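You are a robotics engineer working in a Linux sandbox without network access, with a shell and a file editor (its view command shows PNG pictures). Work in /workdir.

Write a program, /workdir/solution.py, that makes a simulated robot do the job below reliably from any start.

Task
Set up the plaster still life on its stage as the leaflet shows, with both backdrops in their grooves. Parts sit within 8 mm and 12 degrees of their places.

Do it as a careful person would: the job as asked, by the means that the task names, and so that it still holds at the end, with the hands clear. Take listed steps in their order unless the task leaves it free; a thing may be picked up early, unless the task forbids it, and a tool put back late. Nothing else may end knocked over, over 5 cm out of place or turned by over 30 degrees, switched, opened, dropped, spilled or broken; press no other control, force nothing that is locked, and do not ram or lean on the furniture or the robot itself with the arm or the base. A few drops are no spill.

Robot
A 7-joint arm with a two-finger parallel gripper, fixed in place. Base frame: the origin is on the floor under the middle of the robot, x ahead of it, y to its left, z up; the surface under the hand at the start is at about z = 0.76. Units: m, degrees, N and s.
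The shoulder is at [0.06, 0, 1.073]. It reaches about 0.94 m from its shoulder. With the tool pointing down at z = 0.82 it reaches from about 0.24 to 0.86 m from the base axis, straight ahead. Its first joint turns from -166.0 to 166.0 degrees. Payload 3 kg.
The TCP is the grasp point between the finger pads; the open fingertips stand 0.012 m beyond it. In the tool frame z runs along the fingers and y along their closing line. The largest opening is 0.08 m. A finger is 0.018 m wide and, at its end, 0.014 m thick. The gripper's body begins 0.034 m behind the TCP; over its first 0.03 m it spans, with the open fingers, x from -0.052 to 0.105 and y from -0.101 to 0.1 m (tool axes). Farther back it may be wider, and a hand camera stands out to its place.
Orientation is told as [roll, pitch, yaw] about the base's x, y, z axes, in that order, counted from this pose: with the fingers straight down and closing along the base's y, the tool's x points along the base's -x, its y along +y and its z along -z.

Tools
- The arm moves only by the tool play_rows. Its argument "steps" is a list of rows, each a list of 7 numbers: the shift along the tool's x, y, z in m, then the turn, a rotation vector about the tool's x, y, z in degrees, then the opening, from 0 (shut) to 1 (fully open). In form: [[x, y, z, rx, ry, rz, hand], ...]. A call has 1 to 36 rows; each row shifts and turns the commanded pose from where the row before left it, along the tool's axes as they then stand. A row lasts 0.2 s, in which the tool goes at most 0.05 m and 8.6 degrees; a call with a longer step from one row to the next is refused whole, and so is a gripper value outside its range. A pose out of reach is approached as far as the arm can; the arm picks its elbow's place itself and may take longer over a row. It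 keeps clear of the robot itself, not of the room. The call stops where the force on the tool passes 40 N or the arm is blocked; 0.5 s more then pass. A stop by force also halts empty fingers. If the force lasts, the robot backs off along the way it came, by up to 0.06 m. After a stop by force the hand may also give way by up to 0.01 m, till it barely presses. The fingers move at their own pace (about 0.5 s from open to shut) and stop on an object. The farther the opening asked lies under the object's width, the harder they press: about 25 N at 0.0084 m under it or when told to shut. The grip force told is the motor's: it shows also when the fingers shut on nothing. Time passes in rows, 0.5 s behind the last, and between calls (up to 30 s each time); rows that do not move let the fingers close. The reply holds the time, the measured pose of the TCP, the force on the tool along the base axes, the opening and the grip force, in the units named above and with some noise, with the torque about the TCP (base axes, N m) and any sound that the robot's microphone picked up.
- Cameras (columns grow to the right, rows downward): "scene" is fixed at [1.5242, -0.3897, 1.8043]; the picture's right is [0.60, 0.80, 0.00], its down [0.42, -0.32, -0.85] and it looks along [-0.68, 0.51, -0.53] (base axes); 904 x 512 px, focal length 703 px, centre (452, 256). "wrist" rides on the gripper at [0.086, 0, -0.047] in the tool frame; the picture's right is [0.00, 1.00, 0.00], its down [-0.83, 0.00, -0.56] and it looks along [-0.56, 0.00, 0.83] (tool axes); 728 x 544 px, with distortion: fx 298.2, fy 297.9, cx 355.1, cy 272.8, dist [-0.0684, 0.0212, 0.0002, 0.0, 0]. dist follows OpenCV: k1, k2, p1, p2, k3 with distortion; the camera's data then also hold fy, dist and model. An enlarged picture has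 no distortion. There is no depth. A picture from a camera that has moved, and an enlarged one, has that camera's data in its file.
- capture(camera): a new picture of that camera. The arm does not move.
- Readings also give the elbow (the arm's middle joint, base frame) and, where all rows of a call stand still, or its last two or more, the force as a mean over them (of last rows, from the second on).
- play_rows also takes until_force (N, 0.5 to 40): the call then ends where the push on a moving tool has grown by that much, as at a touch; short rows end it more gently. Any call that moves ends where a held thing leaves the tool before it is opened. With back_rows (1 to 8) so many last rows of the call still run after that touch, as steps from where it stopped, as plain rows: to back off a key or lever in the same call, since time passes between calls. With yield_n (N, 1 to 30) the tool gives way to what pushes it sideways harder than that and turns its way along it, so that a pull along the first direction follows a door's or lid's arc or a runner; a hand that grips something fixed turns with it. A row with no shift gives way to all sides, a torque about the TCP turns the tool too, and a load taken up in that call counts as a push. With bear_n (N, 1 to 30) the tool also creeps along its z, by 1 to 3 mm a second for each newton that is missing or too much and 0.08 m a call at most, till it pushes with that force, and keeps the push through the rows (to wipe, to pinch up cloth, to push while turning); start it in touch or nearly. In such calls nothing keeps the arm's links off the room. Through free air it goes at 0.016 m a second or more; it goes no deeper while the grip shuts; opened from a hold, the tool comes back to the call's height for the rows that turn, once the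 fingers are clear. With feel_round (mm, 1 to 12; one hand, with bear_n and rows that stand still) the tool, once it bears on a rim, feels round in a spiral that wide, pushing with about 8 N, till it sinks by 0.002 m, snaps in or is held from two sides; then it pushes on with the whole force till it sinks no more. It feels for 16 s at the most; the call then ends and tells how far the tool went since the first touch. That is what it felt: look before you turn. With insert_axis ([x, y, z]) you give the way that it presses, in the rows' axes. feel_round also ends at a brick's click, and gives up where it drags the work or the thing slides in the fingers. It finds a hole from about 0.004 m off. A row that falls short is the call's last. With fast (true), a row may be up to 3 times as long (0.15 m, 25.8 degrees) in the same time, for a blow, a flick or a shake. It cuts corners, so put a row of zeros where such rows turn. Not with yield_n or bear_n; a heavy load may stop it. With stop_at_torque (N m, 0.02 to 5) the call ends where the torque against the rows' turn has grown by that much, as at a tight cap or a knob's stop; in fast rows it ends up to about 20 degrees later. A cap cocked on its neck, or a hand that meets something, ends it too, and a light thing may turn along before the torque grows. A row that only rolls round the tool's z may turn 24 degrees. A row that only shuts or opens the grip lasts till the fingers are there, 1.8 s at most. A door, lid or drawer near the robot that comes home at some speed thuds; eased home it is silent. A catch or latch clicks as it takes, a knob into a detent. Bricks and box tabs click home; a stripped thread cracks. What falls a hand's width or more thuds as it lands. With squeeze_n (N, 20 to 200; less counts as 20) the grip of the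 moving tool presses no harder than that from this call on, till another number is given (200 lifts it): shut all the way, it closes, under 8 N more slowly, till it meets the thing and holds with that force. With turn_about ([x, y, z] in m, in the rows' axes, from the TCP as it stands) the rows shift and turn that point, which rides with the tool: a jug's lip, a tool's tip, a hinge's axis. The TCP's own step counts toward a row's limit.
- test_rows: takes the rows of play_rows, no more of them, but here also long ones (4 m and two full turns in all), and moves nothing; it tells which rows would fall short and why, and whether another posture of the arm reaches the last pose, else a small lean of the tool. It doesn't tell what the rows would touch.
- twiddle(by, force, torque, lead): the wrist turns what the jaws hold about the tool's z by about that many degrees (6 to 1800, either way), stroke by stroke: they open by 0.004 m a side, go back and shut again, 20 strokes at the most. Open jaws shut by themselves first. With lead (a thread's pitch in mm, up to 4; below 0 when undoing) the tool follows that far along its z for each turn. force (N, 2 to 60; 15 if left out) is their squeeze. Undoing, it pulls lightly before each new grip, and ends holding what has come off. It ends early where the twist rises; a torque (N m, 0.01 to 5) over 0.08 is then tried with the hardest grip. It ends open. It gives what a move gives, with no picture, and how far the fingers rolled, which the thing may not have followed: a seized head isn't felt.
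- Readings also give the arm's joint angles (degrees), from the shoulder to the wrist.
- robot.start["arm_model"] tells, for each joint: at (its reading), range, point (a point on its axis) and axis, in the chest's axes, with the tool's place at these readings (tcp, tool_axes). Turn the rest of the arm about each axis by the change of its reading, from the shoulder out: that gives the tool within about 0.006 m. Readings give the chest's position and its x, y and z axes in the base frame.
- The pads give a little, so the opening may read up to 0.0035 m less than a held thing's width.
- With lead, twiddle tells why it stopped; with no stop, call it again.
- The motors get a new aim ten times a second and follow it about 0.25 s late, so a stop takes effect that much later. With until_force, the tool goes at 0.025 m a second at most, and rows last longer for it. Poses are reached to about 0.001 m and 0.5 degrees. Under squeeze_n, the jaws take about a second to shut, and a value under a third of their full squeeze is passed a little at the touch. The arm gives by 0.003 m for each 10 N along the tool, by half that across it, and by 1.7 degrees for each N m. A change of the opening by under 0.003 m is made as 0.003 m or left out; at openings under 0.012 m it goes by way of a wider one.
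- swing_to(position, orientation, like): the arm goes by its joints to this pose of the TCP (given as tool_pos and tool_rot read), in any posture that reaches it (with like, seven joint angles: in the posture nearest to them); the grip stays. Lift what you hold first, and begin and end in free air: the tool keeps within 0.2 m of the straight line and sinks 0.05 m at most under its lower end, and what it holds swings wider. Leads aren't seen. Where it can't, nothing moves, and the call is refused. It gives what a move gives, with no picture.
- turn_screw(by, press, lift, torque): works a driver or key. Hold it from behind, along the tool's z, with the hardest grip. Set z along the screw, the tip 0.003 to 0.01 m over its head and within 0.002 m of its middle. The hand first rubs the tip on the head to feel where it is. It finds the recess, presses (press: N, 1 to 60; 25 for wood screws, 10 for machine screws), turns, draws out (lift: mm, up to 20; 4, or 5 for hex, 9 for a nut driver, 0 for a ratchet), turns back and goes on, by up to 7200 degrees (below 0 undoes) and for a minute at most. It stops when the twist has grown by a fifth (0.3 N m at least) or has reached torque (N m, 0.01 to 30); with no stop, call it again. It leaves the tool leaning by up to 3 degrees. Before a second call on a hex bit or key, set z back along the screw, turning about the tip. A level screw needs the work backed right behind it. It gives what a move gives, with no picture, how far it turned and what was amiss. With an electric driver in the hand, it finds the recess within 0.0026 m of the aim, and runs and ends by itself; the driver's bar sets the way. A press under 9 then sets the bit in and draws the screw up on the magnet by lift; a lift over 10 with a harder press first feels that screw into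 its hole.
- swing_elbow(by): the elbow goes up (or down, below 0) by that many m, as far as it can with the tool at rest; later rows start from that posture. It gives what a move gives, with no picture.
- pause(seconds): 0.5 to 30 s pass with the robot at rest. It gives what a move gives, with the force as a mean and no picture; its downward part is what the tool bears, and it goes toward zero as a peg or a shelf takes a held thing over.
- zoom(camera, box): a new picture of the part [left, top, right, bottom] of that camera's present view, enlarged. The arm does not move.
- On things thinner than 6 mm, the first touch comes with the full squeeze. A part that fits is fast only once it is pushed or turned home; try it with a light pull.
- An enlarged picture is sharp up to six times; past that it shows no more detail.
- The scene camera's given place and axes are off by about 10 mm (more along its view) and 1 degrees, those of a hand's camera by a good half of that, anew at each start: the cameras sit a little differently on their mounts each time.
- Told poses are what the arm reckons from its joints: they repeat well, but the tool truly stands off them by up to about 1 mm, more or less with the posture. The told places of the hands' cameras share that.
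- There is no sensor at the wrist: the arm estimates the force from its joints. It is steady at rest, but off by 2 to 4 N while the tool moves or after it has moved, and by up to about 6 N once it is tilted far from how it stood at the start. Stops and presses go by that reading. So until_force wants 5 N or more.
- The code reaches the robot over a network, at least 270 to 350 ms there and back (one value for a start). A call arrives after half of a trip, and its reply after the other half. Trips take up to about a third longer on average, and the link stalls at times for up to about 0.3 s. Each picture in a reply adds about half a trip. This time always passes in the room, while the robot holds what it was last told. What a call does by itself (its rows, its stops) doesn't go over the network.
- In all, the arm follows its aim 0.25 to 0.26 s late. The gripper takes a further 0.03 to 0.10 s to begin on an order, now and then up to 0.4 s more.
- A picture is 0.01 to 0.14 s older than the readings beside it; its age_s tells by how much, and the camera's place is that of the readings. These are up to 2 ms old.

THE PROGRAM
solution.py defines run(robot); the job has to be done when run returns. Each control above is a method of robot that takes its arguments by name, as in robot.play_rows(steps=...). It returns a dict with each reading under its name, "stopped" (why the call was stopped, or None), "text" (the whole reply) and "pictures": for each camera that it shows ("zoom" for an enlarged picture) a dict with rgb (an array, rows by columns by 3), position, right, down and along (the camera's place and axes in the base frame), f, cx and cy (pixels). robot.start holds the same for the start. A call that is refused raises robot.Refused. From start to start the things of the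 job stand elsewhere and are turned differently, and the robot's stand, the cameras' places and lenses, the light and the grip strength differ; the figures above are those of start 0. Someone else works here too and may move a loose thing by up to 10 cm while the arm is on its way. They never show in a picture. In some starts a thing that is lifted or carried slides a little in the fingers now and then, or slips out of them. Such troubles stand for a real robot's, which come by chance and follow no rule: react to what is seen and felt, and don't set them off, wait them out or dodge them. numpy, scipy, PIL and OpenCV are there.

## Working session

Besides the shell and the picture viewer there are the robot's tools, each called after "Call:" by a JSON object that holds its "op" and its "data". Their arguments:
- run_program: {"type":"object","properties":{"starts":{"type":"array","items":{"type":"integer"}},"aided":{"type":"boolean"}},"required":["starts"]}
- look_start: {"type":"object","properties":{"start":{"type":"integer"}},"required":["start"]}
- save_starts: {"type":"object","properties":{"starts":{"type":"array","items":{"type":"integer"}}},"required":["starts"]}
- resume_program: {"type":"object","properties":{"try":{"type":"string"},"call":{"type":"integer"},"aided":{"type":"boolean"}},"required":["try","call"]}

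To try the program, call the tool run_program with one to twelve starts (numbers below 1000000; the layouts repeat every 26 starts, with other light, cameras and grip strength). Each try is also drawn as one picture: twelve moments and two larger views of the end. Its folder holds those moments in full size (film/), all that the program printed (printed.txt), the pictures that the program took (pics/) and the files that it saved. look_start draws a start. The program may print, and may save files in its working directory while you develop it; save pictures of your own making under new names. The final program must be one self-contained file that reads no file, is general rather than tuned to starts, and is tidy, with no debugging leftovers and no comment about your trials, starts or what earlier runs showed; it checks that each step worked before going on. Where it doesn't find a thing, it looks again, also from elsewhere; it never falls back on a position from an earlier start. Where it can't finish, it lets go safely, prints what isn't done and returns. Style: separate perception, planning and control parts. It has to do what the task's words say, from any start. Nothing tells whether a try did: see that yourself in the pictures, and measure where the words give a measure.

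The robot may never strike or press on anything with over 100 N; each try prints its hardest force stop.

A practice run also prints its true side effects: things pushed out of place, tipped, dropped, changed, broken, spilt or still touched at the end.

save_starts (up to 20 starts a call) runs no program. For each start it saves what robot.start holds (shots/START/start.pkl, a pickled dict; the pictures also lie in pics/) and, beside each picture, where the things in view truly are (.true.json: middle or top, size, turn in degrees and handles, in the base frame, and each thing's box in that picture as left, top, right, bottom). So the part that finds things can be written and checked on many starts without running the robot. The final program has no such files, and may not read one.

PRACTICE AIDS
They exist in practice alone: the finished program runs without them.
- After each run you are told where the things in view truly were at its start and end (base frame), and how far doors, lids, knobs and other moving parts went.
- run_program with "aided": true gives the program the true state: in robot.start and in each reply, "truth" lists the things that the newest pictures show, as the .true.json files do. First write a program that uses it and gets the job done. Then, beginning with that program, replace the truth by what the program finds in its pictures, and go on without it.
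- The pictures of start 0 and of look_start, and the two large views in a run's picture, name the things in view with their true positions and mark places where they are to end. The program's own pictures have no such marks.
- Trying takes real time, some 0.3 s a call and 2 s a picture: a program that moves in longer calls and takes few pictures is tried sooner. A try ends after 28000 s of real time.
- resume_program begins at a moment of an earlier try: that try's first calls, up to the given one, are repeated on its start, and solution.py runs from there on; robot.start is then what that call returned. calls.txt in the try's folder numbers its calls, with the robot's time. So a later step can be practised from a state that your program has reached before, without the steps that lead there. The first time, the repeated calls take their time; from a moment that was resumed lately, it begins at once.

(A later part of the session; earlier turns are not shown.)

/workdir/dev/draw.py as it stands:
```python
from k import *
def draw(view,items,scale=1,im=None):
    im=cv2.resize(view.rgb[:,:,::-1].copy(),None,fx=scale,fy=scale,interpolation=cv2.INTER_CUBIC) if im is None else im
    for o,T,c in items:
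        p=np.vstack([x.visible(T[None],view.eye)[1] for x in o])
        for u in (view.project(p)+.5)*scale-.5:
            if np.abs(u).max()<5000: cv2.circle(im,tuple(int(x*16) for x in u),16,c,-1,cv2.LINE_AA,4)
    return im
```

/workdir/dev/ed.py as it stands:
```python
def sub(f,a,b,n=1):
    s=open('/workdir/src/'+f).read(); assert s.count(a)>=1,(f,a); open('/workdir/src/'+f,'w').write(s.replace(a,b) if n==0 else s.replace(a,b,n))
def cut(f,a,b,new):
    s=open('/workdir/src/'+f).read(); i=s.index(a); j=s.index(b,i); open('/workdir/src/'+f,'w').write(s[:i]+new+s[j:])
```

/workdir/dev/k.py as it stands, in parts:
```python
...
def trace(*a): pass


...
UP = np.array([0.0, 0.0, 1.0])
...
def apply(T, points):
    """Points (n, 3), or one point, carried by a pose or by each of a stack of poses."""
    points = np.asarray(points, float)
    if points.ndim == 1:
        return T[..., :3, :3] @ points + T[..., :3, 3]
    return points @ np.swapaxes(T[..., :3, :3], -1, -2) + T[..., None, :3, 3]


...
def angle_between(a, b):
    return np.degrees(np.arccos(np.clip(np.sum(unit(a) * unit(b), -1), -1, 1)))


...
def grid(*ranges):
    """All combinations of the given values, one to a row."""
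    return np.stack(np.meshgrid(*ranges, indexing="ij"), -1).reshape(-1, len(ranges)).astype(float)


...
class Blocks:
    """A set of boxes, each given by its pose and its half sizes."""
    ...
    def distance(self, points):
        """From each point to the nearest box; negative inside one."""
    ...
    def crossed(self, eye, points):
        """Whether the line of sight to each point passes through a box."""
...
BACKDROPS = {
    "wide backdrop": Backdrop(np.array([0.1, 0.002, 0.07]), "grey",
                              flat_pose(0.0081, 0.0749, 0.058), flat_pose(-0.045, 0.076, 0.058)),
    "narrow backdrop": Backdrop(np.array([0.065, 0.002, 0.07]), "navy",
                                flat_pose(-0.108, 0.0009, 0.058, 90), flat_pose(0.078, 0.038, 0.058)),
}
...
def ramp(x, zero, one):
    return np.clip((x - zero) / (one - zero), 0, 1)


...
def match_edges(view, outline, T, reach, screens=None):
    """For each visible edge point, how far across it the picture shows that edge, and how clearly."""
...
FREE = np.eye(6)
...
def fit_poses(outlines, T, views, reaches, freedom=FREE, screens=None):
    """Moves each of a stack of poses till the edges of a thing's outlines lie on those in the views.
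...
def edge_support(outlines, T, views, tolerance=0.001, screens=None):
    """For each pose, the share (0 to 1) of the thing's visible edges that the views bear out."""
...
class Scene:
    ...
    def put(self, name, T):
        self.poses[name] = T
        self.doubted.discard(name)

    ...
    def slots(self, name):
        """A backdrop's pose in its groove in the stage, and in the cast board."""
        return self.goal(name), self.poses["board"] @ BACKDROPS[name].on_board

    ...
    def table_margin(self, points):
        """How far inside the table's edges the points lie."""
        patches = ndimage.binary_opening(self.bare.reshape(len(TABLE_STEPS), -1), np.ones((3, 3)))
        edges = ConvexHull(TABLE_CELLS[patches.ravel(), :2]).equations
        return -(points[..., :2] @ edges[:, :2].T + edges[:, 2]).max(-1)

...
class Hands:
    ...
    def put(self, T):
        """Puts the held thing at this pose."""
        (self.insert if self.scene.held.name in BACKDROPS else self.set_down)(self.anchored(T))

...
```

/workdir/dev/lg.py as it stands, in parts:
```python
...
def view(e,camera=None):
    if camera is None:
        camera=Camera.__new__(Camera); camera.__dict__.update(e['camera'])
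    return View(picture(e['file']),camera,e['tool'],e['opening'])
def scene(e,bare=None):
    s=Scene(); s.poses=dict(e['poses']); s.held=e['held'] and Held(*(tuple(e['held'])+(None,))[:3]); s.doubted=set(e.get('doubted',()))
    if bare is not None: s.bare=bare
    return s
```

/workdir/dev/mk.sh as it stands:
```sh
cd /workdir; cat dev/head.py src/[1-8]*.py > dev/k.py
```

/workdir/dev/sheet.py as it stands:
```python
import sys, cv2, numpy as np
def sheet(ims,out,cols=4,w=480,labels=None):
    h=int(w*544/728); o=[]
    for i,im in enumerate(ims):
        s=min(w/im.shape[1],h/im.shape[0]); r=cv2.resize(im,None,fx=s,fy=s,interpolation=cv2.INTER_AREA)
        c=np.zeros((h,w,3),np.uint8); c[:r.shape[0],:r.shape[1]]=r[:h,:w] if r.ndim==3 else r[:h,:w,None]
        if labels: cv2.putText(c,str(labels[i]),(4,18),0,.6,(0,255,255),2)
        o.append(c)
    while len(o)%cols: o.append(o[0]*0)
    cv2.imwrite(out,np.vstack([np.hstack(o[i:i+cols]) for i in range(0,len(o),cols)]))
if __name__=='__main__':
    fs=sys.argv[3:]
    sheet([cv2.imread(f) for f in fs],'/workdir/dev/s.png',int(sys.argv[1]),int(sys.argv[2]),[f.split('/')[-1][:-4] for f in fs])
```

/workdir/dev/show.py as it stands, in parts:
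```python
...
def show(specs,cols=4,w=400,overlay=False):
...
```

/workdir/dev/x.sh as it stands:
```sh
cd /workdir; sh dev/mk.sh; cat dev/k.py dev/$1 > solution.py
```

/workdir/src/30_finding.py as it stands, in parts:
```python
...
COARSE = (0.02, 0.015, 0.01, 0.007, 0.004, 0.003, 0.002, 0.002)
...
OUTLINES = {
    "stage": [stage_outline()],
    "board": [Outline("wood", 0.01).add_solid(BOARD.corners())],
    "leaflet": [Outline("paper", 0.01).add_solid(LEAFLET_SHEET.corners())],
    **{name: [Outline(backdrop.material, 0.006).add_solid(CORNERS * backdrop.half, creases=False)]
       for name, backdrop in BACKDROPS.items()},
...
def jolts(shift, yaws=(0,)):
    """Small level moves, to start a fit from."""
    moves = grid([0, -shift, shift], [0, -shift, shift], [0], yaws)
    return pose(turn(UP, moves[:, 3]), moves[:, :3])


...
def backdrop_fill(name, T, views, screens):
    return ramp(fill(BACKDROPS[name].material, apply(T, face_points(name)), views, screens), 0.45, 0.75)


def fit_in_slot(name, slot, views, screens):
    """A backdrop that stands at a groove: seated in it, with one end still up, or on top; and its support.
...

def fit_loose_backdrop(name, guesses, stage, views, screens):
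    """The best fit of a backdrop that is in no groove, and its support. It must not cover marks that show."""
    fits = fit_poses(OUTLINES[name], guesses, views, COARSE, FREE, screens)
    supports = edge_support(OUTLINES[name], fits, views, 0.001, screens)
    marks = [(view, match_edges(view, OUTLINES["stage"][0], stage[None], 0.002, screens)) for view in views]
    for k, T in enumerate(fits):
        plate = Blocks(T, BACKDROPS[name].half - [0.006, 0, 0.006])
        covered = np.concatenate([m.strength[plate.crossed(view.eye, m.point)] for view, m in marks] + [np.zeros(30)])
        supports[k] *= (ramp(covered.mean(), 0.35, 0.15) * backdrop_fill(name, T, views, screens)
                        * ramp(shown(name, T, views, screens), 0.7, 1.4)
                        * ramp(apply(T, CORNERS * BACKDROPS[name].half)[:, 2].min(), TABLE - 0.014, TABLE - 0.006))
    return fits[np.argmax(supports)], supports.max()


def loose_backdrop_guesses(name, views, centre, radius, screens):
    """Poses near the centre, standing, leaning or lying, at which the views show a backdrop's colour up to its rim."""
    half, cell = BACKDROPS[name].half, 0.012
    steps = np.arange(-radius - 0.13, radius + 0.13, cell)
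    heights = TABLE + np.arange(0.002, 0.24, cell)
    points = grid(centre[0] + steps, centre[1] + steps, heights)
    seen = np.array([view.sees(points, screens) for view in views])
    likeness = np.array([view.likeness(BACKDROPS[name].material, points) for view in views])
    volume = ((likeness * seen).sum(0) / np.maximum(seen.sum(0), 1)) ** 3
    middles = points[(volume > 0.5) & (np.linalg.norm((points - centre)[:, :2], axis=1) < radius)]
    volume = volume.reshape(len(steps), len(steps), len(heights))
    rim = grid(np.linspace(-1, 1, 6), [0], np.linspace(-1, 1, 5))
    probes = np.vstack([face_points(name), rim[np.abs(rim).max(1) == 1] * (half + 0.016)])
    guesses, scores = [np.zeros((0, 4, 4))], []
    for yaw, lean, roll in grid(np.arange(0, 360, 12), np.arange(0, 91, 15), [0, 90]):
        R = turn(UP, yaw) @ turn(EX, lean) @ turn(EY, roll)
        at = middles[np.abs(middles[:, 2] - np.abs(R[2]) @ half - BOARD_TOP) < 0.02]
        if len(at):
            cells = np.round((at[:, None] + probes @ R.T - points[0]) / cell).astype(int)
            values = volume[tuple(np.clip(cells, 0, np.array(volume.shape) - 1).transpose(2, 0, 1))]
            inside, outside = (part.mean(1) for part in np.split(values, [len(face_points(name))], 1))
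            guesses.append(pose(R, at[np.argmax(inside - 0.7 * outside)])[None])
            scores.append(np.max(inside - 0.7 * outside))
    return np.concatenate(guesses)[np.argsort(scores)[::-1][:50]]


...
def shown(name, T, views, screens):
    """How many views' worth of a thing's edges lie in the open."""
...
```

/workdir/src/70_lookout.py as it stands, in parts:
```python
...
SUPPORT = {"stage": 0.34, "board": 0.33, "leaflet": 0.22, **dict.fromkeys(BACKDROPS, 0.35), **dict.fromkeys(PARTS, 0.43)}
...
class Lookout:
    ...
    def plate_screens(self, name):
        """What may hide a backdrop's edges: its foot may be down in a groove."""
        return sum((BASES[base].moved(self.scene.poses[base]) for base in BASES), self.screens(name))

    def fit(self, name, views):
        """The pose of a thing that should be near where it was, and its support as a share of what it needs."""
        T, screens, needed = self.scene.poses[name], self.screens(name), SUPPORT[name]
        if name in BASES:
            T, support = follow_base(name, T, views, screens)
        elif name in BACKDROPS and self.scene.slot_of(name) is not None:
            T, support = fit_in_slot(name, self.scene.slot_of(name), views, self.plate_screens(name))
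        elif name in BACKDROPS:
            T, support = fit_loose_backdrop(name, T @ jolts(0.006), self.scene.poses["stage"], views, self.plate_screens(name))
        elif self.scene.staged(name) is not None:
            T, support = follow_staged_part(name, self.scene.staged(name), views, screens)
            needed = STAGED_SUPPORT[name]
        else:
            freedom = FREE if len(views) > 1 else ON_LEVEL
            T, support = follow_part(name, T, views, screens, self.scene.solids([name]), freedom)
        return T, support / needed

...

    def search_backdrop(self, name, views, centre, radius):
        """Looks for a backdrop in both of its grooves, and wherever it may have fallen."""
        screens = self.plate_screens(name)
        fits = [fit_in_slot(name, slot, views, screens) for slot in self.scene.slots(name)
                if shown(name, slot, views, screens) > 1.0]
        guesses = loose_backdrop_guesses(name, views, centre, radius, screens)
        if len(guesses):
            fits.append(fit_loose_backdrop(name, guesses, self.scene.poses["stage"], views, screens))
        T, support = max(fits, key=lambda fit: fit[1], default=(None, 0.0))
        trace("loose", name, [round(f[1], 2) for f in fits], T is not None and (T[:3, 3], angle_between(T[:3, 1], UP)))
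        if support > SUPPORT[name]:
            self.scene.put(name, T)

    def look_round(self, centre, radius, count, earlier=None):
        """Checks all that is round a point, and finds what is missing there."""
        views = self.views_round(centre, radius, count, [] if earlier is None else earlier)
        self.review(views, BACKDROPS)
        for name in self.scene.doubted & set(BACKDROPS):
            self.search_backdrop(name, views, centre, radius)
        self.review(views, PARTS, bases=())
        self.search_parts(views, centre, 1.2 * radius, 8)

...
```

```bash
cd /workdir; cat src/80_job.py; cat dev/b_loose.py dev/bench.py dev/ed.py
```

```text
# ======================================================================================
# Control: handling the things
# ======================================================================================

CARRY_HOVER = 0.045
SEATED = 0.0035
BESIDE_GROOVE = 0.007
GROOVE_TRIES = (0.0, 0.0012, -0.0012, 0.0026, -0.0026, 0.004, -0.004)


class Hands:
    """Takes things, carries them, sets them down and pushes them."""

    def __init__(self, mover, planner, lookout):
        self.arm, self.mover, self.planner, self.lookout, self.scene = mover.arm, mover, planner, lookout, mover.scene

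    def check_base(self, T):
        """Makes sure of the stage or the cast board if the pose is on it; tells whether it was where it had been."""
        return all(self.lookout.confirm(base) for base in BASES if self.scene.is_over(base, T))

    def take(self, name, plan):
        """Goes above a thing, checks that it is still there, grips it, checks the grip and lifts it."""
        grasp, grip = plan.grasp, inverse(plan.pick.place) @ plan.pick.tool
        self.arm.set_opening(grasp.span + 2 * FINGER_ROOM)
        self.mover.go(plan.pick, HOVER)
        if not (self.lookout.confirm(name) if name in PARTS else self.check_base(plan.pick.place)):
            raise Setback(f"the {name} is not where it was")
        alike = self.scene.poses[name] @ SYMMETRIES[name]
        tool = alike[np.argmin(pose_gap(alike, plan.pick.place)[1])] @ grip
        self.mover.slide(shifted(tool, 0.045 * way_out(tool)))
        self.mover.slide(tool)
        self.arm.settle(tool)
        off = inverse(self.arm.tool) @ tool
        self.arm.set_opening(0.0)
        trace("grip", name, self.arm.opening, grasp.width, self.arm.force)
        if abs(self.arm.opening - grasp.width) > 0.006 or self.arm.opening < 0.002:
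            self.scene.doubted.add(name)
            raise Setback(f"the fingers did not close on the {name} as expected")
        self.scene.held = Held(name, pose(None, off[:3, 3] * [1, 0, 1]) @ inverse(grasp.tool), grasp)
        del self.scene.poses[name]
        self.arm.move([shifted(self.arm.tool, 0.016 * UP), shifted(self.arm.tool, CARRY_HOVER * UP)], [0.004, SLOW])

    def holds(self):
        return self.scene.held is not None and self.arm.opening > max(0.002, 0.4 * self.scene.held.grasp.width)

    def check_hold(self):
        if not self.holds():
            raise Setback(f"the {self.scene.held.name} slipped out of the fingers")

    def release(self, T):
        """Lets go of the held thing, which should be at this pose."""
        name, _, grasp = self.scene.held
        self.scene.held = None
        self.scene.put(name, T)
        self.arm.set_opening(max(self.arm.opening, grasp.span) + 2 * RELEASE_ROOM)
        self.mover.rise(HOVER)

    def anchored(self, T):
        """A function that gives this pose anew when the stage or the cast board under it has been measured anew."""
        for base in BASES:
            if self.scene.is_over(base, T):
                local = inverse(self.scene.poses[base]) @ T
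                return lambda: self.scene.poses[base] @ local
        return lambda: T

    def carry_to(self, target):
        """Brings the held thing above its target, checking that on the way; gives the tool's pose at the target."""
        name, held, grasp = self.scene.held
        grasp = grasp._replace(tool=inverse(held))
        for _ in range(3):
            around = self.planner.surroundings()
            stance = self.planner.stance(name, only(target()), grasp, RELEASE_ROOM, around, q_now=self.arm.joints)
            if stance is None:
                raise Setback(f"the {name} can't be set down as it is held")
            trace("carry", stance.cost, tilt_of(stance.tool), stance.joints[3])
            grip = inverse(stance.place) @ stance.tool
            for stop_above in (True, False):
                self.mover.go(stance._replace(tool=target() @ grip), CARRY_HOVER, stop_above)
                self.check_hold()
                arrived = pose_gap(target() @ grip, self.arm.tool)[0] < CARRY_HOVER + 0.005
                if not self.check_base(target()):
                    break
                if arrived:
                    return target() @ grip
        raise Setback(f"the place for the {name} could not be made sure of")

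    def set_down(self, target):
        """Lowers the held part till it stands on something, and lets go."""
        name = self.scene.held.name
        tool = self.carry_to(target)
        self.mover.slide(shifted(tool, 0.035 * UP), 0.004)
        self.arm.settle(shifted(tool, 0.035 * UP))
        touched = self.arm.lower(tool[2, 3], 0.009)
        trace("set down", (self.arm.tool - tool)[:3, 3] * 1000, self.arm.force, touched)
        self.check_hold()
        if not touched:
            self.scene.doubted.update({RESTS_ON.get(name)} & set(self.scene.poses))
            raise Setback(f"there was nothing to set the {name} on")
        self.release(target())

    def insert(self, slot):
        """Lowers the held backdrop into a groove, and lets go.

        It first touches down beside the groove, which squares it up and tells how deep it has to go."""
        name = self.scene.held.name
        for along in GROOVE_TRIES:
            seated = shifted(self.carry_to(slot), along * slot()[:3, 0])
            inward = slot()[:3, 1] * np.sign((self.base_under(slot()) - slot())[:3, 3] @ slot()[:3, 1])
            self.mover.slide(shifted(seated, BESIDE_GROOVE * inward + (CARRY_HOVER - 0.005) * UP), 0.004)
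            touched = self.arm.lower(seated[2, 3] + GROOVE_DEPTH, 0.008)
            self.check_hold()
            top = self.arm.tool[2, 3]
            trace("beside", (top - seated[2, 3]) * 1000, touched)
            if touched and self.sink_into_groove(shifted(seated, (top - seated[2, 3]) * UP)):
                return self.release(slot())
            self.arm.move([shifted(self.arm.tool, (seated[2, 3] + CARRY_HOVER - self.arm.tool[2, 3]) * UP)], SLOW)
        raise Setback(f"the {name} did not go into its groove")

    def base_under(self, T):
        return self.scene.poses["stage" if self.scene.is_over("stage", T) else "board"]

    def sink_into_groove(self, mouth):
        """Given the tool's pose with the backdrop at the groove's mouth: tells whether it went down to the floor."""
        floor, above = mouth[2, 3] - GROOVE_DEPTH, shifted(mouth, 0.004 * UP)
        self.arm.move([shifted(self.arm.tool, 0.004 * UP), above], 0.004)
        self.arm.settle(above, 0.0004)
        self.arm.follow([shifted(self.arm.tool, -(GROOVE_DEPTH + 0.009) * UP)], CREEP, until_force=TOUCH_FORCE)
        trace("down", (inverse(mouth) @ self.arm.tool)[:3, 3] * 1000, (self.arm.tool[2, 3] - floor) * 1000, self.arm.force)
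        if self.arm.tool[2, 3] > floor + SEATED:
            self.arm.feel_for_hole(4)
            self.arm.follow([shifted(self.arm.tool, -0.006 * UP)], CREEP, until_force=TOUCH_FORCE)
            trace("felt", (inverse(mouth) @ self.arm.tool)[:3, 3] * 1000, (self.arm.tool[2, 3] - floor) * 1000, self.arm.force)
        self.check_hold()
        return abs(self.arm.tool[2, 3] - floor) < SEATED

    def put(self, T):
        """Puts the held thing at this pose."""
        (self.insert if self.scene.held.name in BACKDROPS else self.set_down)(self.anchored(T))

    def shove(self, push, force):
        """Lowers the fingertips beside a thing, pushes it, and draws back and up."""
        self.mover.slide(push.tool)
        self.arm.follow([push.end], 0.003, until_force=force)
        back = shifted(self.arm.tool, 0.006 * unit((push.tool - push.end)[:3, 3]))
        self.arm.move([back, shifted(back, HOVER * UP)], SLOW)

    def let_go(self):
        """After a setback: puts aside what the hand still holds, opens it and draws it up."""
        if self.holds():
            try:
                self.put_back()
            except Setback as setback:
                print(f"Setback: {setback}.")
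        if self.scene.held:
            name, held, _ = self.scene.held
            if self.holds():
                self.arm.lower(TABLE + 0.06, 0.05)
            T = self.arm.tool @ held
            self.release(pose(turn(UP, yaw_of(T)), np.append(T[:2, 3], BOARD_TOP + HALF_HEIGHT[name])))
            self.scene.doubted.add(name)
        else:
            if self.arm.hand == 0 and self.arm.opening > 0.002:
                self.arm.set_opening(self.arm.opening + 2 * FINGER_ROOM)
            if self.arm.tool[2, 3] < VIEWING_FLOOR + 0.03:
                self.mover.rise(HOVER)

    def put_back(self):
        name, held, grasp = self.scene.held
        self.mover.rise(0.03)
        rests = self.planner.rests(name)
        stance = self.planner.stance(name, rests, grasp._replace(tool=inverse(held)), RELEASE_ROOM, self.planner.surroundings())
        if stance is None and name in LYING:
            rests = self.planner.lying_rests(name)
            stance = self.planner.stance(name, rests, grasp._replace(tool=inverse(held)), RELEASE_ROOM, self.planner.surroundings())
        if stance is None:
            raise Setback(f"there is no place to put the {name} aside")
        self.put(stance.place)


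# ======================================================================================
# The job
# ======================================================================================

PLACE_DISTANCE, PLACE_ANGLE = 0.006, 9.0
STAGE_ALLOWANCE = 0.045
MOST_STEPS, MOST_SETBACKS = 30, 6


class Job:
    """Sets up the still life, step by step as the leaflet shows."""

    def __init__(self, robot):
        kinematics = Kinematics(robot.start)
        self.scene, self.arm = Scene(), Arm(robot)
        self.planner = Planner(kinematics, self.scene)
        self.mover = Mover(self.arm, Navigator(kinematics, self.scene))
        self.lookout = Lookout(Eyes(robot, self.arm), self.mover)
        self.hands = Hands(self.mover, self.planner, self.lookout)
        self.stage_judged_at, self.stage_pushed_by = None, np.zeros(3)

    def in_place(self, name):
        """Whether a thing was in its place when it was last seen."""
        if name not in self.scene.poses or "stage" not in self.scene.poses:
            return False
        distance, angle = misplacement(name, self.scene.poses[name], self.scene.goal(name))
        if name in BACKDROPS:
            return distance < 0.004 and angle < 1.0
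        return distance < PLACE_DISTANCE and angle < PLACE_ANGLE

    def to_do(self):
        return [name for name in PLACES if not self.in_place(name) or name in self.scene.doubted]

    def run(self):
        """Works till all is seen to be in place, or till it has no more tries."""
        self.lookout.survey()
        setbacks = 0
        for _ in range(MOST_STEPS):
            try:
                if self.to_do():
                    self.step(self.to_do()[0])
                if not self.to_do():
                    self.lookout.inspect()
                if not self.to_do():
                    return
            except Setback as setback:
                print(f"Setback: {setback}.")
                self.hands.let_go()
                setbacks += 1
                if setbacks > MOST_SETBACKS:
                    return

    def step(self, name):
        """One move toward a thing's being in its place."""
        trace("STEP", name)
        for other in PLACES:
            may_be_covered = other in PARTS and any(self.scene.slot_of(plate) is None for plate in BACKDROPS)
            if not self.scene.knows(other) and not may_be_covered:
                self.lookout.examine(other)
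        self.bring_stage_near()
        if self.in_place(name):
            return
        stranded = self.planner.stranded_by(name, self.to_do())
        if stranded:
            return self.move(stranded, Planner.way_aside)
        if name != "cube" or not self.cube_is_pushable():
            self.move(name, Planner.way_to_stage)
        if name == "cube" and self.cube_is_pushable():
            self.push_cube()

    def move(self, name, way, depth=0):
        """Moves a thing by a way of the planner's, or first what hinders that; and checks where it ends."""
        self.arm.set_opening(FULL_OPENING)
        self.lookout.examine(name)
        plan = way(self.planner, name, self.arm.joints)
        if plan is None:
            hindrance = self.planner.hindrance(name, way) if depth < 2 else None
            trace("hindrance", name, hindrance)
            if hindrance is None:
                raise Setback(f"there is no way to move the {name}")
            return self.move(hindrance, Planner.way_aside, depth + 1)
        trace("plan", name, self.scene.is_over("stage", plan.target), plan.cost, plan.grasp.tool[:3, 3] * 1000,
              tilt_of(plan.pick.tool), plan.pick.joints[3], angle_between(plan.target[:3, 2], UP))
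        target = self.hands.anchored(plan.target)
        self.hands.take(name, plan)
        self.hands.put(target())
        self.arm.set_opening(FULL_OPENING)
        self.lookout.examine(name)
        trace("placed", name, misplacement(name, self.scene.poses[name], target()))

    def bring_stage_near(self):
        """Pushes the stage toward the robot if the steps to come would be out of easy reach."""
        start = self.scene.poses["stage"]
        if self.stage_judged_at is not None and pose_gap(start, self.stage_judged_at)[0] < 0.008:
            return
        wish = self.planner.stage_wish(self.to_do(), STAGE_ALLOWANCE - np.linalg.norm(self.stage_pushed_by))
        trace("wish", wish)
        for _ in range(0 if wish is None else 6):
            before = self.scene.poses["stage"]
            rest = wish - (before - start)[:3, 3]
            push = self.planner.stage_push(rest) if rest @ unit(wish) > 0.006 else None
            if push is None or push.tool is None:
                break
            trace("stage push", push.cost, (push.end - push.tool)[:3, 3] * 1000, tilt_of(push.tool), push.joints[3])
            self.arm.set_opening(push.opening)
            self.mover.go(push, HOVER)
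            if not self.hands.check_base(before):
                return self.bring_stage_near()
            self.hands.shove(push, 25.0)
            self.lookout.search_base("stage")
            self.stage_pushed_by += (self.scene.poses["stage"] - before)[:3, 3]
            if pose_gap(self.scene.poses["stage"], before)[0] < 0.002:
                break
        self.stage_judged_at = self.scene.poses["stage"]

    def cube_is_pushable(self):
        """Whether the cube stands on the stage, in line before its square."""
        goal, cube = self.scene.goal("cube"), self.scene.poses["cube"]
        side, short, height = apply(inverse(goal), cube[:3, 3])
        return (-0.11 < short < -0.002 and abs(side) < 0.005 - 0.3 * short and abs(height) < 0.006
                and misplacement("cube", cube, goal)[1] < 25 and self.planner.room_at("cube", np.array([cube, goal])).min() > 0)

    def push_cube(self):
        """Slides the cube into the corner between the backdrops, where the hand has no room to hold it."""
        self.arm.set_opening(FULL_OPENING)
        for _ in range(4):
            goal, cube = self.scene.goal("cube"), self.scene.poses["cube"]
            if pose_gap(cube, goal)[0] > 0.03:
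                goal = shifted(goal, -0.018 * goal[:3, 1])
            push = self.planner.cube_push(cube, goal, self.arm.joints)
            if not np.isfinite(push.cost):
                raise Setback("the cube can't be pushed to its place")
            self.mover.go(push, HOVER)
            if not (self.hands.check_base(goal) and self.lookout.confirm("cube")):
                raise Setback("the cube is not where it was")
            self.hands.shove(push, GUARD_FORCE)
            self.scene.put("cube", goal)
            self.lookout.examine("cube")
            trace("pushed", (inverse(self.scene.goal("cube")) @ self.scene.poses["cube"])[:3, 3] * 1000)
            if not self.cube_is_pushable():
                return


def run(robot):
    job = Job(robot)
    try:
        job.run()
    except (Setback, Impasse) as reason:
        print(f"Gave up: {reason}.")
        with suppress(Setback, Impasse):
            job.hands.let_go()
    print("Not done: " + ", ".join(job.to_do()) + "." if job.to_do() else "The still life is set up.")
from bench import *
import sys,k
from draw import draw
from sheet import sheet
ims=[];labs=[]
for pat in sys.argv[1:]:
  for run,who,es,b in sets(pat):
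    if who[:2]!=('views_of','views_round') or len(es)<3: continue
    s=scene(es[0],b); th=truths(es)
    for n in s.doubted&set(BACKDROPS):
        vs=views(es); sc=sum((BASES[x].moved(s.poses[x]) for x in BASES),s.screens([n]))
        T=vs[0].pose; c=T[:3,3]+T[:3,2]*(BOARD_TOP-T[2,3])/T[2,2]
        t=time.time(); g=loose_backdrop_guesses(n,vs,c,0.25,sc); t1=time.time()-t
        if not len(g): print(run,es[-1]['call'],n,'none'); continue
        F,sup=fit_loose_backdrop(n,g,s.poses['stage'],vs,sc)
        tc=np.array(th[n]['centre']) if n in th else np.zeros(3)
        print(run,es[-1]['call'],n[:4],'sup %.2f err'%sup,((F[:3,3]-tc)*1e3).round(),'lean %.0f'%abs(90-angle_between(F[:3,1],UP)),'true',th.get(n,{}).get('tilt'),th.get(n,{}).get('foot_top_z'),'dist %.2f'%np.linalg.norm((c-tc)[:2]),'t %.1f %.1f'%(t1,time.time()-t))
        if len(ims)<24: ims.append(draw(vs[0],[(OUTLINES[n],F,(0,0,255))])); labs.append(run[9:]+':%d %.2f'%(es[-1]['call'],sup))
sheet(ims,'/workdir/dev/s.png',4,400,labs)
from lg import *
def sets(pattern,limit=10**9):
    """yields (run, callers, entries, bare)"""
    for d in sorted(glob.glob(f'/workdir/runs/{pattern}*')):
        run=os.path.basename(d)
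        try: L,b=load(run)
        except Exception as x: print(run,x); continue
        G=[]
        for e in L:
            if e['call']>limit: break
            w=[f for f in e['who'] if f not in('close','wide','call')]
            key=(tuple(w),tuple(sorted(e['poses'])),tuple(np.concatenate([T[:3,3] for T in e['poses'].values()] or [[0]]).round(6)))
            lim=4 if w[1] in('hunt_part','examine_board','views_round') else 3 if w[1]=='inspect' else 2
            if G and G[-1][0]==key and w[0]=='views_of' and len(G[-1][1])<lim: G[-1][1].append(e)
            else: G.append((key,[e]))
        for key,es in G: yield run,key[0],es,b
def views(es):
    vs=[view(es[0])]; return vs+[view(e,vs[0].camera) for e in es[1:]]
def truths(es):
    th={}
    for e in es: th.update(things(e))
    return th
def true_scene(es,bare):
    s=scene(es[0],bare)
    for n in PARTS: s.poses.pop(n,None)
    return s
def sub(f,a,b,n=1):
    s=open('/workdir/src/'+f).read(); assert s.count(a)>=1,(f,a); open('/workdir/src/'+f,'w').write(s.replace(a,b) if n==0 else s.replace(a,b,n))
def cut(f,a,b,new):
    s=open('/workdir/src/'+f).read(); i=s.index(a); j=s.index(b,i); open('/workdir/src/'+f,'w').write(s[:i]+new+s[j:])
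```

```bash
cd /workdir/dev; sh mk.sh; time python b_loose.py 015_start14; cat lg.py
```

```text
015_start14 54 wide sup 0.48 err [-0.  2. -0.] lean 4 true 5 [0.776, 0.916] dist 0.03 t 1.0 1.7
015_start14 60 narr sup 0.05 err [28. -4. 14.] lean 2 true 2 [0.764, 0.904] dist 0.30 t 0.3 0.9
015_start14 60 wide sup 0.00 err [360.  -9. -37.] lean 61 true 5 [0.776, 0.916] dist 0.37 t 0.9 2.2
015_start14 66 narr sup 0.33 err [-1.  1.  1.] lean 2 true 2 [0.764, 0.904] dist 0.10 t 0.3 1.5
015_start14 66 wide sup 0.45 err [ -97. -246.   29.] lean 26 true 5 [0.776, 0.916] dist 0.05 t 0.9 2.2
015_start14 72 wide sup 0.00 err [336. -28. -50.] lean 82 true 5 [0.776, 0.916] dist 0.18 t 1.4 2.7
015_start14 78 wide sup 0.57 err [ -2.   2. -12.] lean 4 true 5 [0.776, 0.916] dist 0.18 t 1.4 2.8
015_start14 84 narrow backdrop none
015_start14 84 wide sup 0.20 err [-26.   3.  14.] lean 1 true 5 [0.776, 0.916] dist 0.20 t 1.1 2.0
015_start14 90 narr sup 0.00 err [573. 195. -28.] lean 34 true 2 [0.764, 0.904] dist 0.55 t 0.3 1.6
015_start14 90 wide sup 0.00 err [368. -38. -38.] lean 84 true 5 [0.776, 0.916] dist 0.62 t 1.0 2.1
015_start14 96 narr sup 0.62 err [-0.  1. -0.] lean 2 true 2 [0.764, 0.904] dist 0.05 t 0.4 1.5
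015_start14 96 wide sup 0.31 err [-32.  -5.  39.] lean 4 true 5 [0.776, 0.916] dist 0.03 t 0.8 1.6
015_start14 102 wide sup 0.38 err [308. -20. -69.] lean 90 true 5 [0.776, 0.916] dist 0.37 t 1.2 2.2
015_start14 108 wide sup 0.62 err [-0.  1. -9.] lean 5 true 5 [0.776, 0.916] dist 0.04 t 0.7 1.3
015_start14 114 wide sup 0.38 err [-1.  2. -6.] lean 5 true 5 [0.776, 0.916] dist 0.18 t 1.7 2.5
015_start14 120 narr sup 0.02 err [-2.  0.  1.] lean 2 true 2 [0.764, 0.904] dist 0.14 t 0.3 1.2
015_start14 120 wide sup 0.30 err [309. -53. -69.] lean 89 true 5 [0.776, 0.916] dist 0.18 t 1.2 2.7
015_start14 126 narr sup 0.32 err [6. 1. 2.] lean 2 true 2 [0.764, 0.904] dist 0.27 t 0.4 1.4
015_start14 126 wide sup 0.29 err [-113. -285.  -27.] lean 73 true 5 [0.776, 0.916] dist 0.20 t 1.5 2.5
015_start14 132 wide sup 0.54 err [379. -15. -72.] lean 88 true 5 [0.776, 0.916] dist 0.62 t 0.9 1.9
from k import *
from pics import picture
import glob,os
NAMES={'plaster cube':'cube','plaster tube':'tube','plaster cone':'cone','plaster ball':'ball','plaster prism':'prism','wide backdrop':'wide backdrop','narrow backdrop':'narrow backdrop','still-life stage':'stage','cast board':'board','still-life leaflet':'leaflet'}
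def load(run):
    d=glob.glob(f'/workdir/runs/{run}*')[0] if not os.path.isdir(f'/workdir/runs/{run}') else f'/workdir/runs/{run}'
    L,bare=pickle.load(open(d+'/log.pkl','rb'))
    fs=sorted((f for f in glob.glob(d+'/pics/*.png') if not os.path.basename(f).startswith('000_')),key=lambda f:int(os.path.basename(f).split('_')[0]))
    assert len(fs)==len(L),(len(fs),len(L))
    for e,f in zip(L,fs): e['file']=f
    return L,bare
def things(e):
    t=e['truth'] or []
    if isinstance(t,dict): t=[x for v in t.values() for x in (v if isinstance(v,list) else [])]
    return {NAMES.get(x['name'],x['name']):x for x in t if isinstance(x,dict) and 'name' in x}
def view(e,camera=None):
    if camera is None:
        camera=Camera.__new__(Camera); camera.__dict__.update(e['camera'])
    return View(picture(e['file']),camera,e['tool'],e['opening'])
def scene(e,bare=None):
    s=Scene(); s.poses=dict(e['poses']); s.held=e['held'] and Held(*(tuple(e['held'])+(None,))[:3]); s.doubted=set(e.get('doubted',()))
    if bare is not None: s.bare=bare
    return s
real	0m42.232s
user	0m45.646s
sys	0m1.626s
```

View /workdir/dev/s.png

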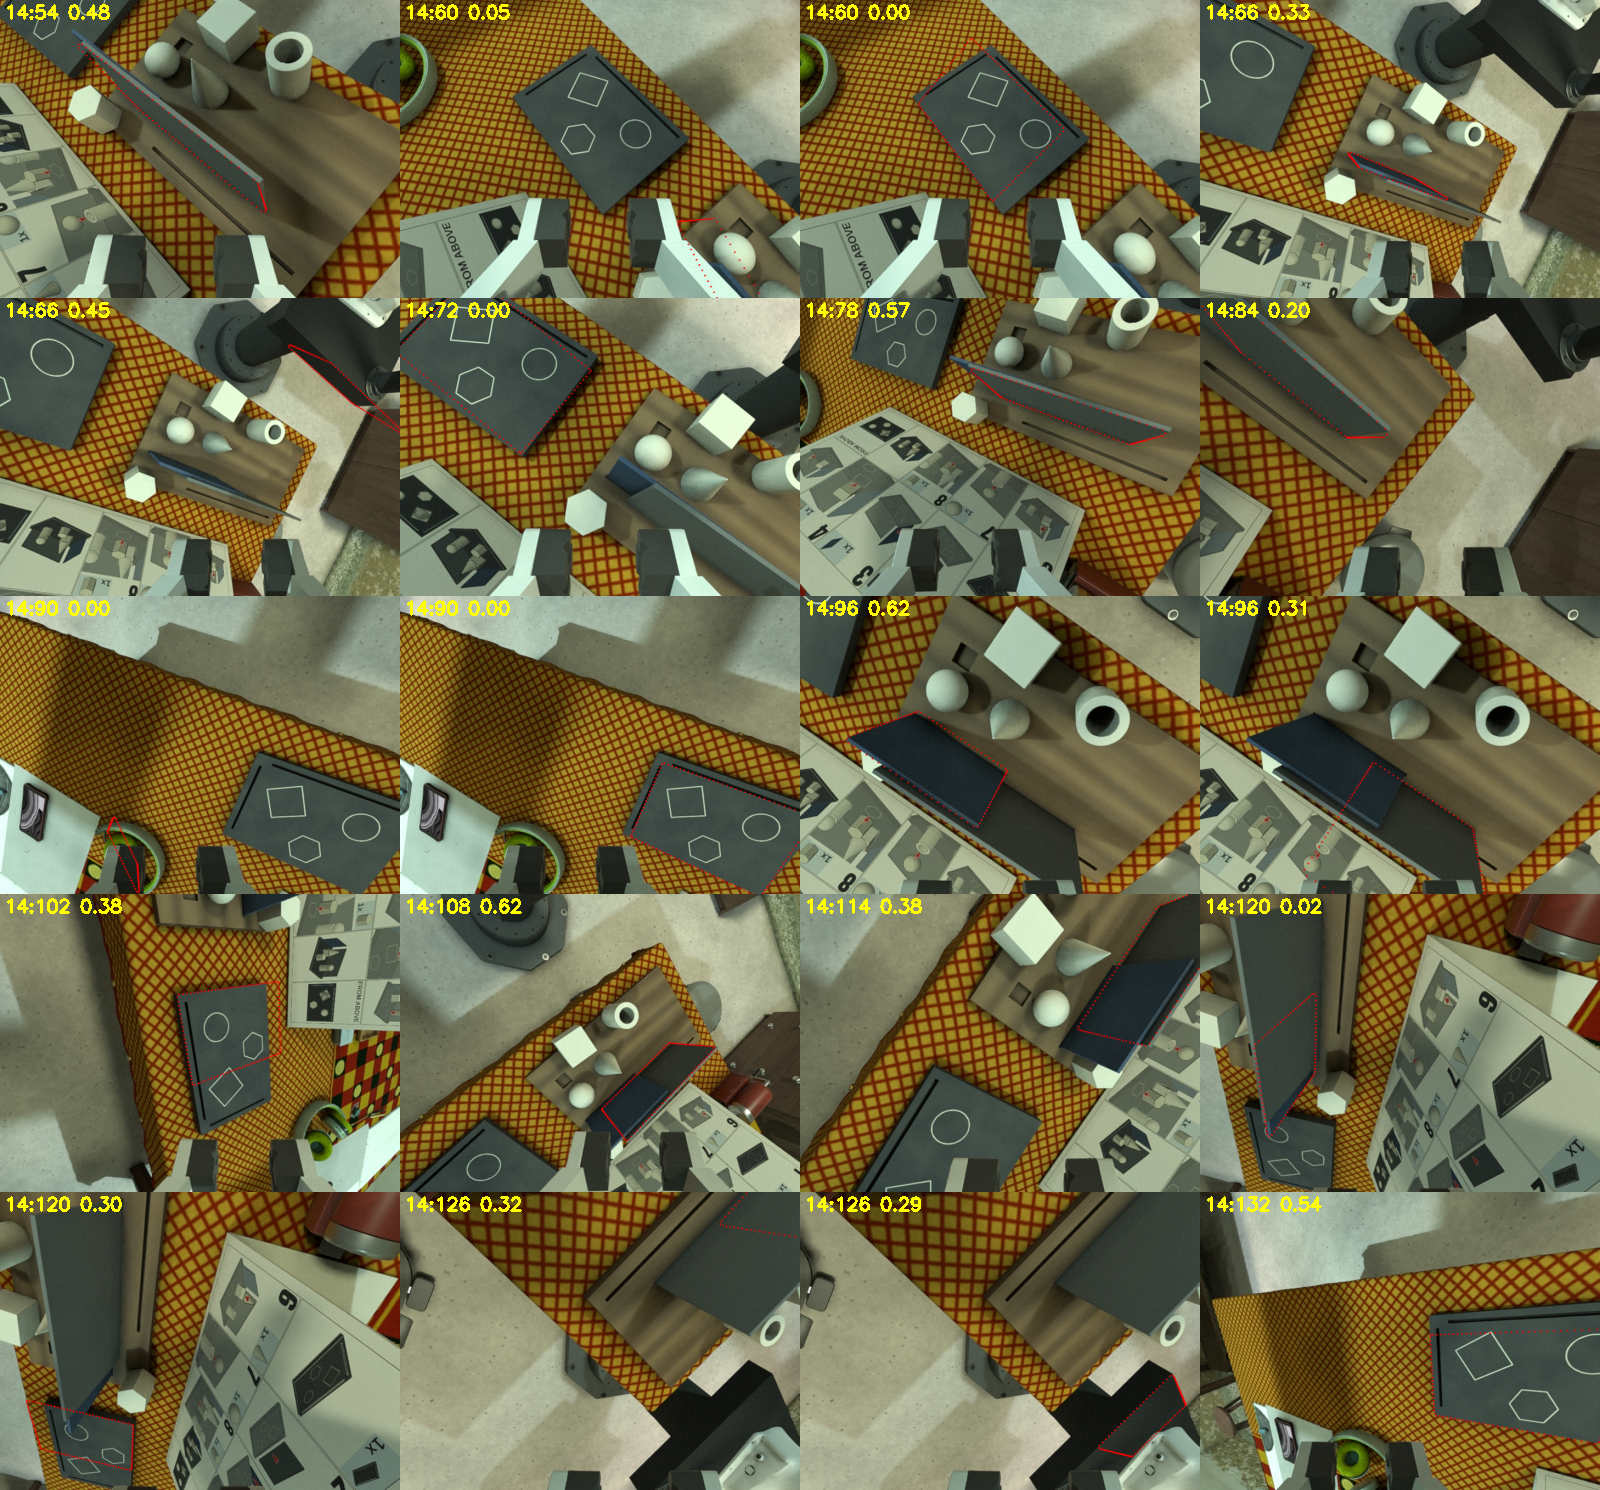

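```bash
cd /workdir/dev; cat > e1.py <<'EOF'
from ed import *
cut('30_finding.py','def fit_loose_backdrop(','def loose_backdrop_guesses(','''def fit_loose_backdrop(name, guesses, stage, views, screens, solids):
    """The best fit of a backdrop that is in no groove, and its support.

    It has to rest on something, and must not cover marks of the stage that show."""
    half = BACKDROPS[name].half
    fits = fit_poses(OUTLINES[name], guesses, views, COARSE, FREE, screens)
    supports = edge_support(OUTLINES[name], fits, views, 0.001, screens)
    marks = [(view, match_edges(view, OUTLINES["stage"][0], stage[None], 0.002, screens)) for view in views]
    for k, T in enumerate(fits):
        cover = Blocks(T, half + [-0.006, 0.008, -0.006])
        covered = np.concatenate([m.strength[cover.crossed(view.eye, m.point)] for view, m in marks] + [np.zeros(30)])
        gap = solids.distance(apply(T, grid(np.linspace(-1, 1, 15), [0], np.linspace(-1, 1, 11)) * half)).min()
        supports[k] *= (ramp(covered.mean(), 0.35, 0.15) * backdrop_fill(name, T, views, screens)
                        * ramp(shown(name, T, views, screens), 0.7, 1.4)
                        * ramp(gap, -0.009, -0.004) * ramp(gap, 0.011, 0.006))
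    return fits[np.argmax(supports)], supports.max()


''')
sub('70_lookout.py','''fit_loose_backdrop(name, T @ jolts(0.006), self.scene.poses["stage"], views, self.plate_screens(name))''','''self.fit_loose(name, T @ jolts(0.006), views)''')
sub('70_lookout.py','''    def fit(self, name, views):''','''    def fit_loose(self, name, guesses, views):
        stage, solids = self.scene.poses["stage"], self.scene.solids([name])
        return fit_loose_backdrop(name, guesses, stage, views, self.screens(name), solids)

    def fit(self, name, views):''')
cut('70_lookout.py','    def search_backdrop(','    def look_round(','''    def search_backdrop(self, name, views, centre, radius):
        """Looks for a backdrop in both of its grooves, and then wherever it may have fallen."""
        screens = self.plate_screens(name)
        fits = [fit_in_slot(name, slot, views, screens) for slot in self.scene.slots(name)
                if shown(name, slot, views, screens) > 1.0]
        guesses = loose_backdrop_guesses(name, views, centre, radius, screens)
        guesses = guesses[self.scene.table_margin(guesses[:, :3, 3]) > 0][:50]
        if len(guesses):
            T, support = self.fit_loose(name, guesses, views)
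            fits.append((T, 0.8 * support))
        T, support = max(fits, key=lambda fit: fit[1], default=(None, 0.0))
        trace("loose", name, [round(f[1], 2) for f in fits], T is not None and (T[:3, 3], angle_between(T[:3, 1], UP)))
        if support > SUPPORT[name]:
            self.scene.put(name, T)

''')
sub('30_finding.py','[np.argsort(scores)[::-1][:50]]','[np.argsort(scores)[::-1]]')
EOF
python e1.py; sh mk.sh
sed -i 's/g=loose_backdrop_guesses(n,vs,c,0.25,sc);/g=loose_backdrop_guesses(n,vs,c,0.25,sc); g=g[s.table_margin(g[:,:3,3])>0][:50];/; s/fit_loose_backdrop(n,g,s.poses\[.stage.\],vs,sc)/fit_loose_backdrop(n,g,s.poses["stage"],vs,s.screens([n]),s.solids([n]))/' b_loose.py; python b_loose.py 015_start14
```

```text
015_start14 54 wide sup 0.48 err [-0.  2. -0.] lean 4 true 5 [0.776, 0.916] dist 0.03 t 1.0 1.9
015_start14 60 narr sup 0.05 err [28. -4. 14.] lean 2 true 2 [0.764, 0.904] dist 0.30 t 0.5 1.2
015_start14 60 wide sup 0.00 err [360.  -9. -37.] lean 61 true 5 [0.776, 0.916] dist 0.37 t 1.2 2.8
015_start14 66 narr sup 0.25 err [-6.  0.  5.] lean 2 true 2 [0.764, 0.904] dist 0.10 t 0.3 1.6
015_start14 66 wide sup 0.00 err [  64. -205.  -81.] lean 87 true 5 [0.776, 0.916] dist 0.05 t 0.9 1.8
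015_start14 72 wide sup 0.00 err [336. -28. -50.] lean 82 true 5 [0.776, 0.916] dist 0.18 t 1.4 2.6
015_start14 78 wide sup 0.51 err [-2.  1. -2.] lean 5 true 5 [0.776, 0.916] dist 0.18 t 0.8 1.7
015_start14 84 narrow backdrop none
015_start14 84 wide sup 0.30 err [-30.  -6.  25.] lean 8 true 5 [0.776, 0.916] dist 0.20 t 0.9 1.6
015_start14 90 narr sup 0.00 err [573. 195. -28.] lean 34 true 2 [0.764, 0.904] dist 0.55 t 0.3 1.1
015_start14 90 wide sup 0.00 err [368. -40. -46.] lean 71 true 5 [0.776, 0.916] dist 0.62 t 0.6 1.8
015_start14 96 narr sup 0.36 err [-5. -2. 10.] lean 4 true 2 [0.764, 0.904] dist 0.05 t 0.6 1.7
015_start14 96 wide sup 0.31 err [-32.  -5.  39.] lean 4 true 5 [0.776, 0.916] dist 0.03 t 0.7 1.4
015_start14 102 wide sup 0.00 err [338. -51. -52.] lean 74 true 5 [0.776, 0.916] dist 0.37 t 1.5 3.3
015_start14 108 wide sup 0.15 err [32.  8. 15.] lean 0 true 5 [0.776, 0.916] dist 0.04 t 1.0 2.1
015_start14 114 wide sup 0.29 err [-2.  2. -4.] lean 5 true 5 [0.776, 0.916] dist 0.18 t 1.7 2.8
015_start14 120 narr sup 0.01 err [-1. -1.  9.] lean 3 true 2 [0.764, 0.904] dist 0.14 t 0.4 1.6
015_start14 120 wide sup 0.00 err [333. -18. -58.] lean 75 true 5 [0.776, 0.916] dist 0.18 t 1.3 2.6
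015_start14 126 narr sup 0.36 err [ 1. -0. -1.] lean 2 true 2 [0.764, 0.904] dist 0.27 t 0.3 1.5
015_start14 126 wide sup 0.37 err [-31.  -1.  31.] lean 4 true 5 [0.776, 0.916] dist 0.20 t 1.5 2.2
015_start14 132 wide sup 0.00 err [384. -53. -14.] lean 61 true 5 [0.776, 0.916] dist 0.62 t 1.0 2.3
```

```bash
cd /workdir; sed -i 's/^MOST_STEPS, MOST_SETBACKS = .*/MOST_STEPS, MOST_SETBACKS = 36, 8/' src/80_job.py; sh dev/x.sh wrap.py; python -c "import ast;ast.parse(open('solution.py').read())"; python -m pyflakes dev/k.py 2>&1 | head
```

```text
python3.13: No module named pyflakes
```

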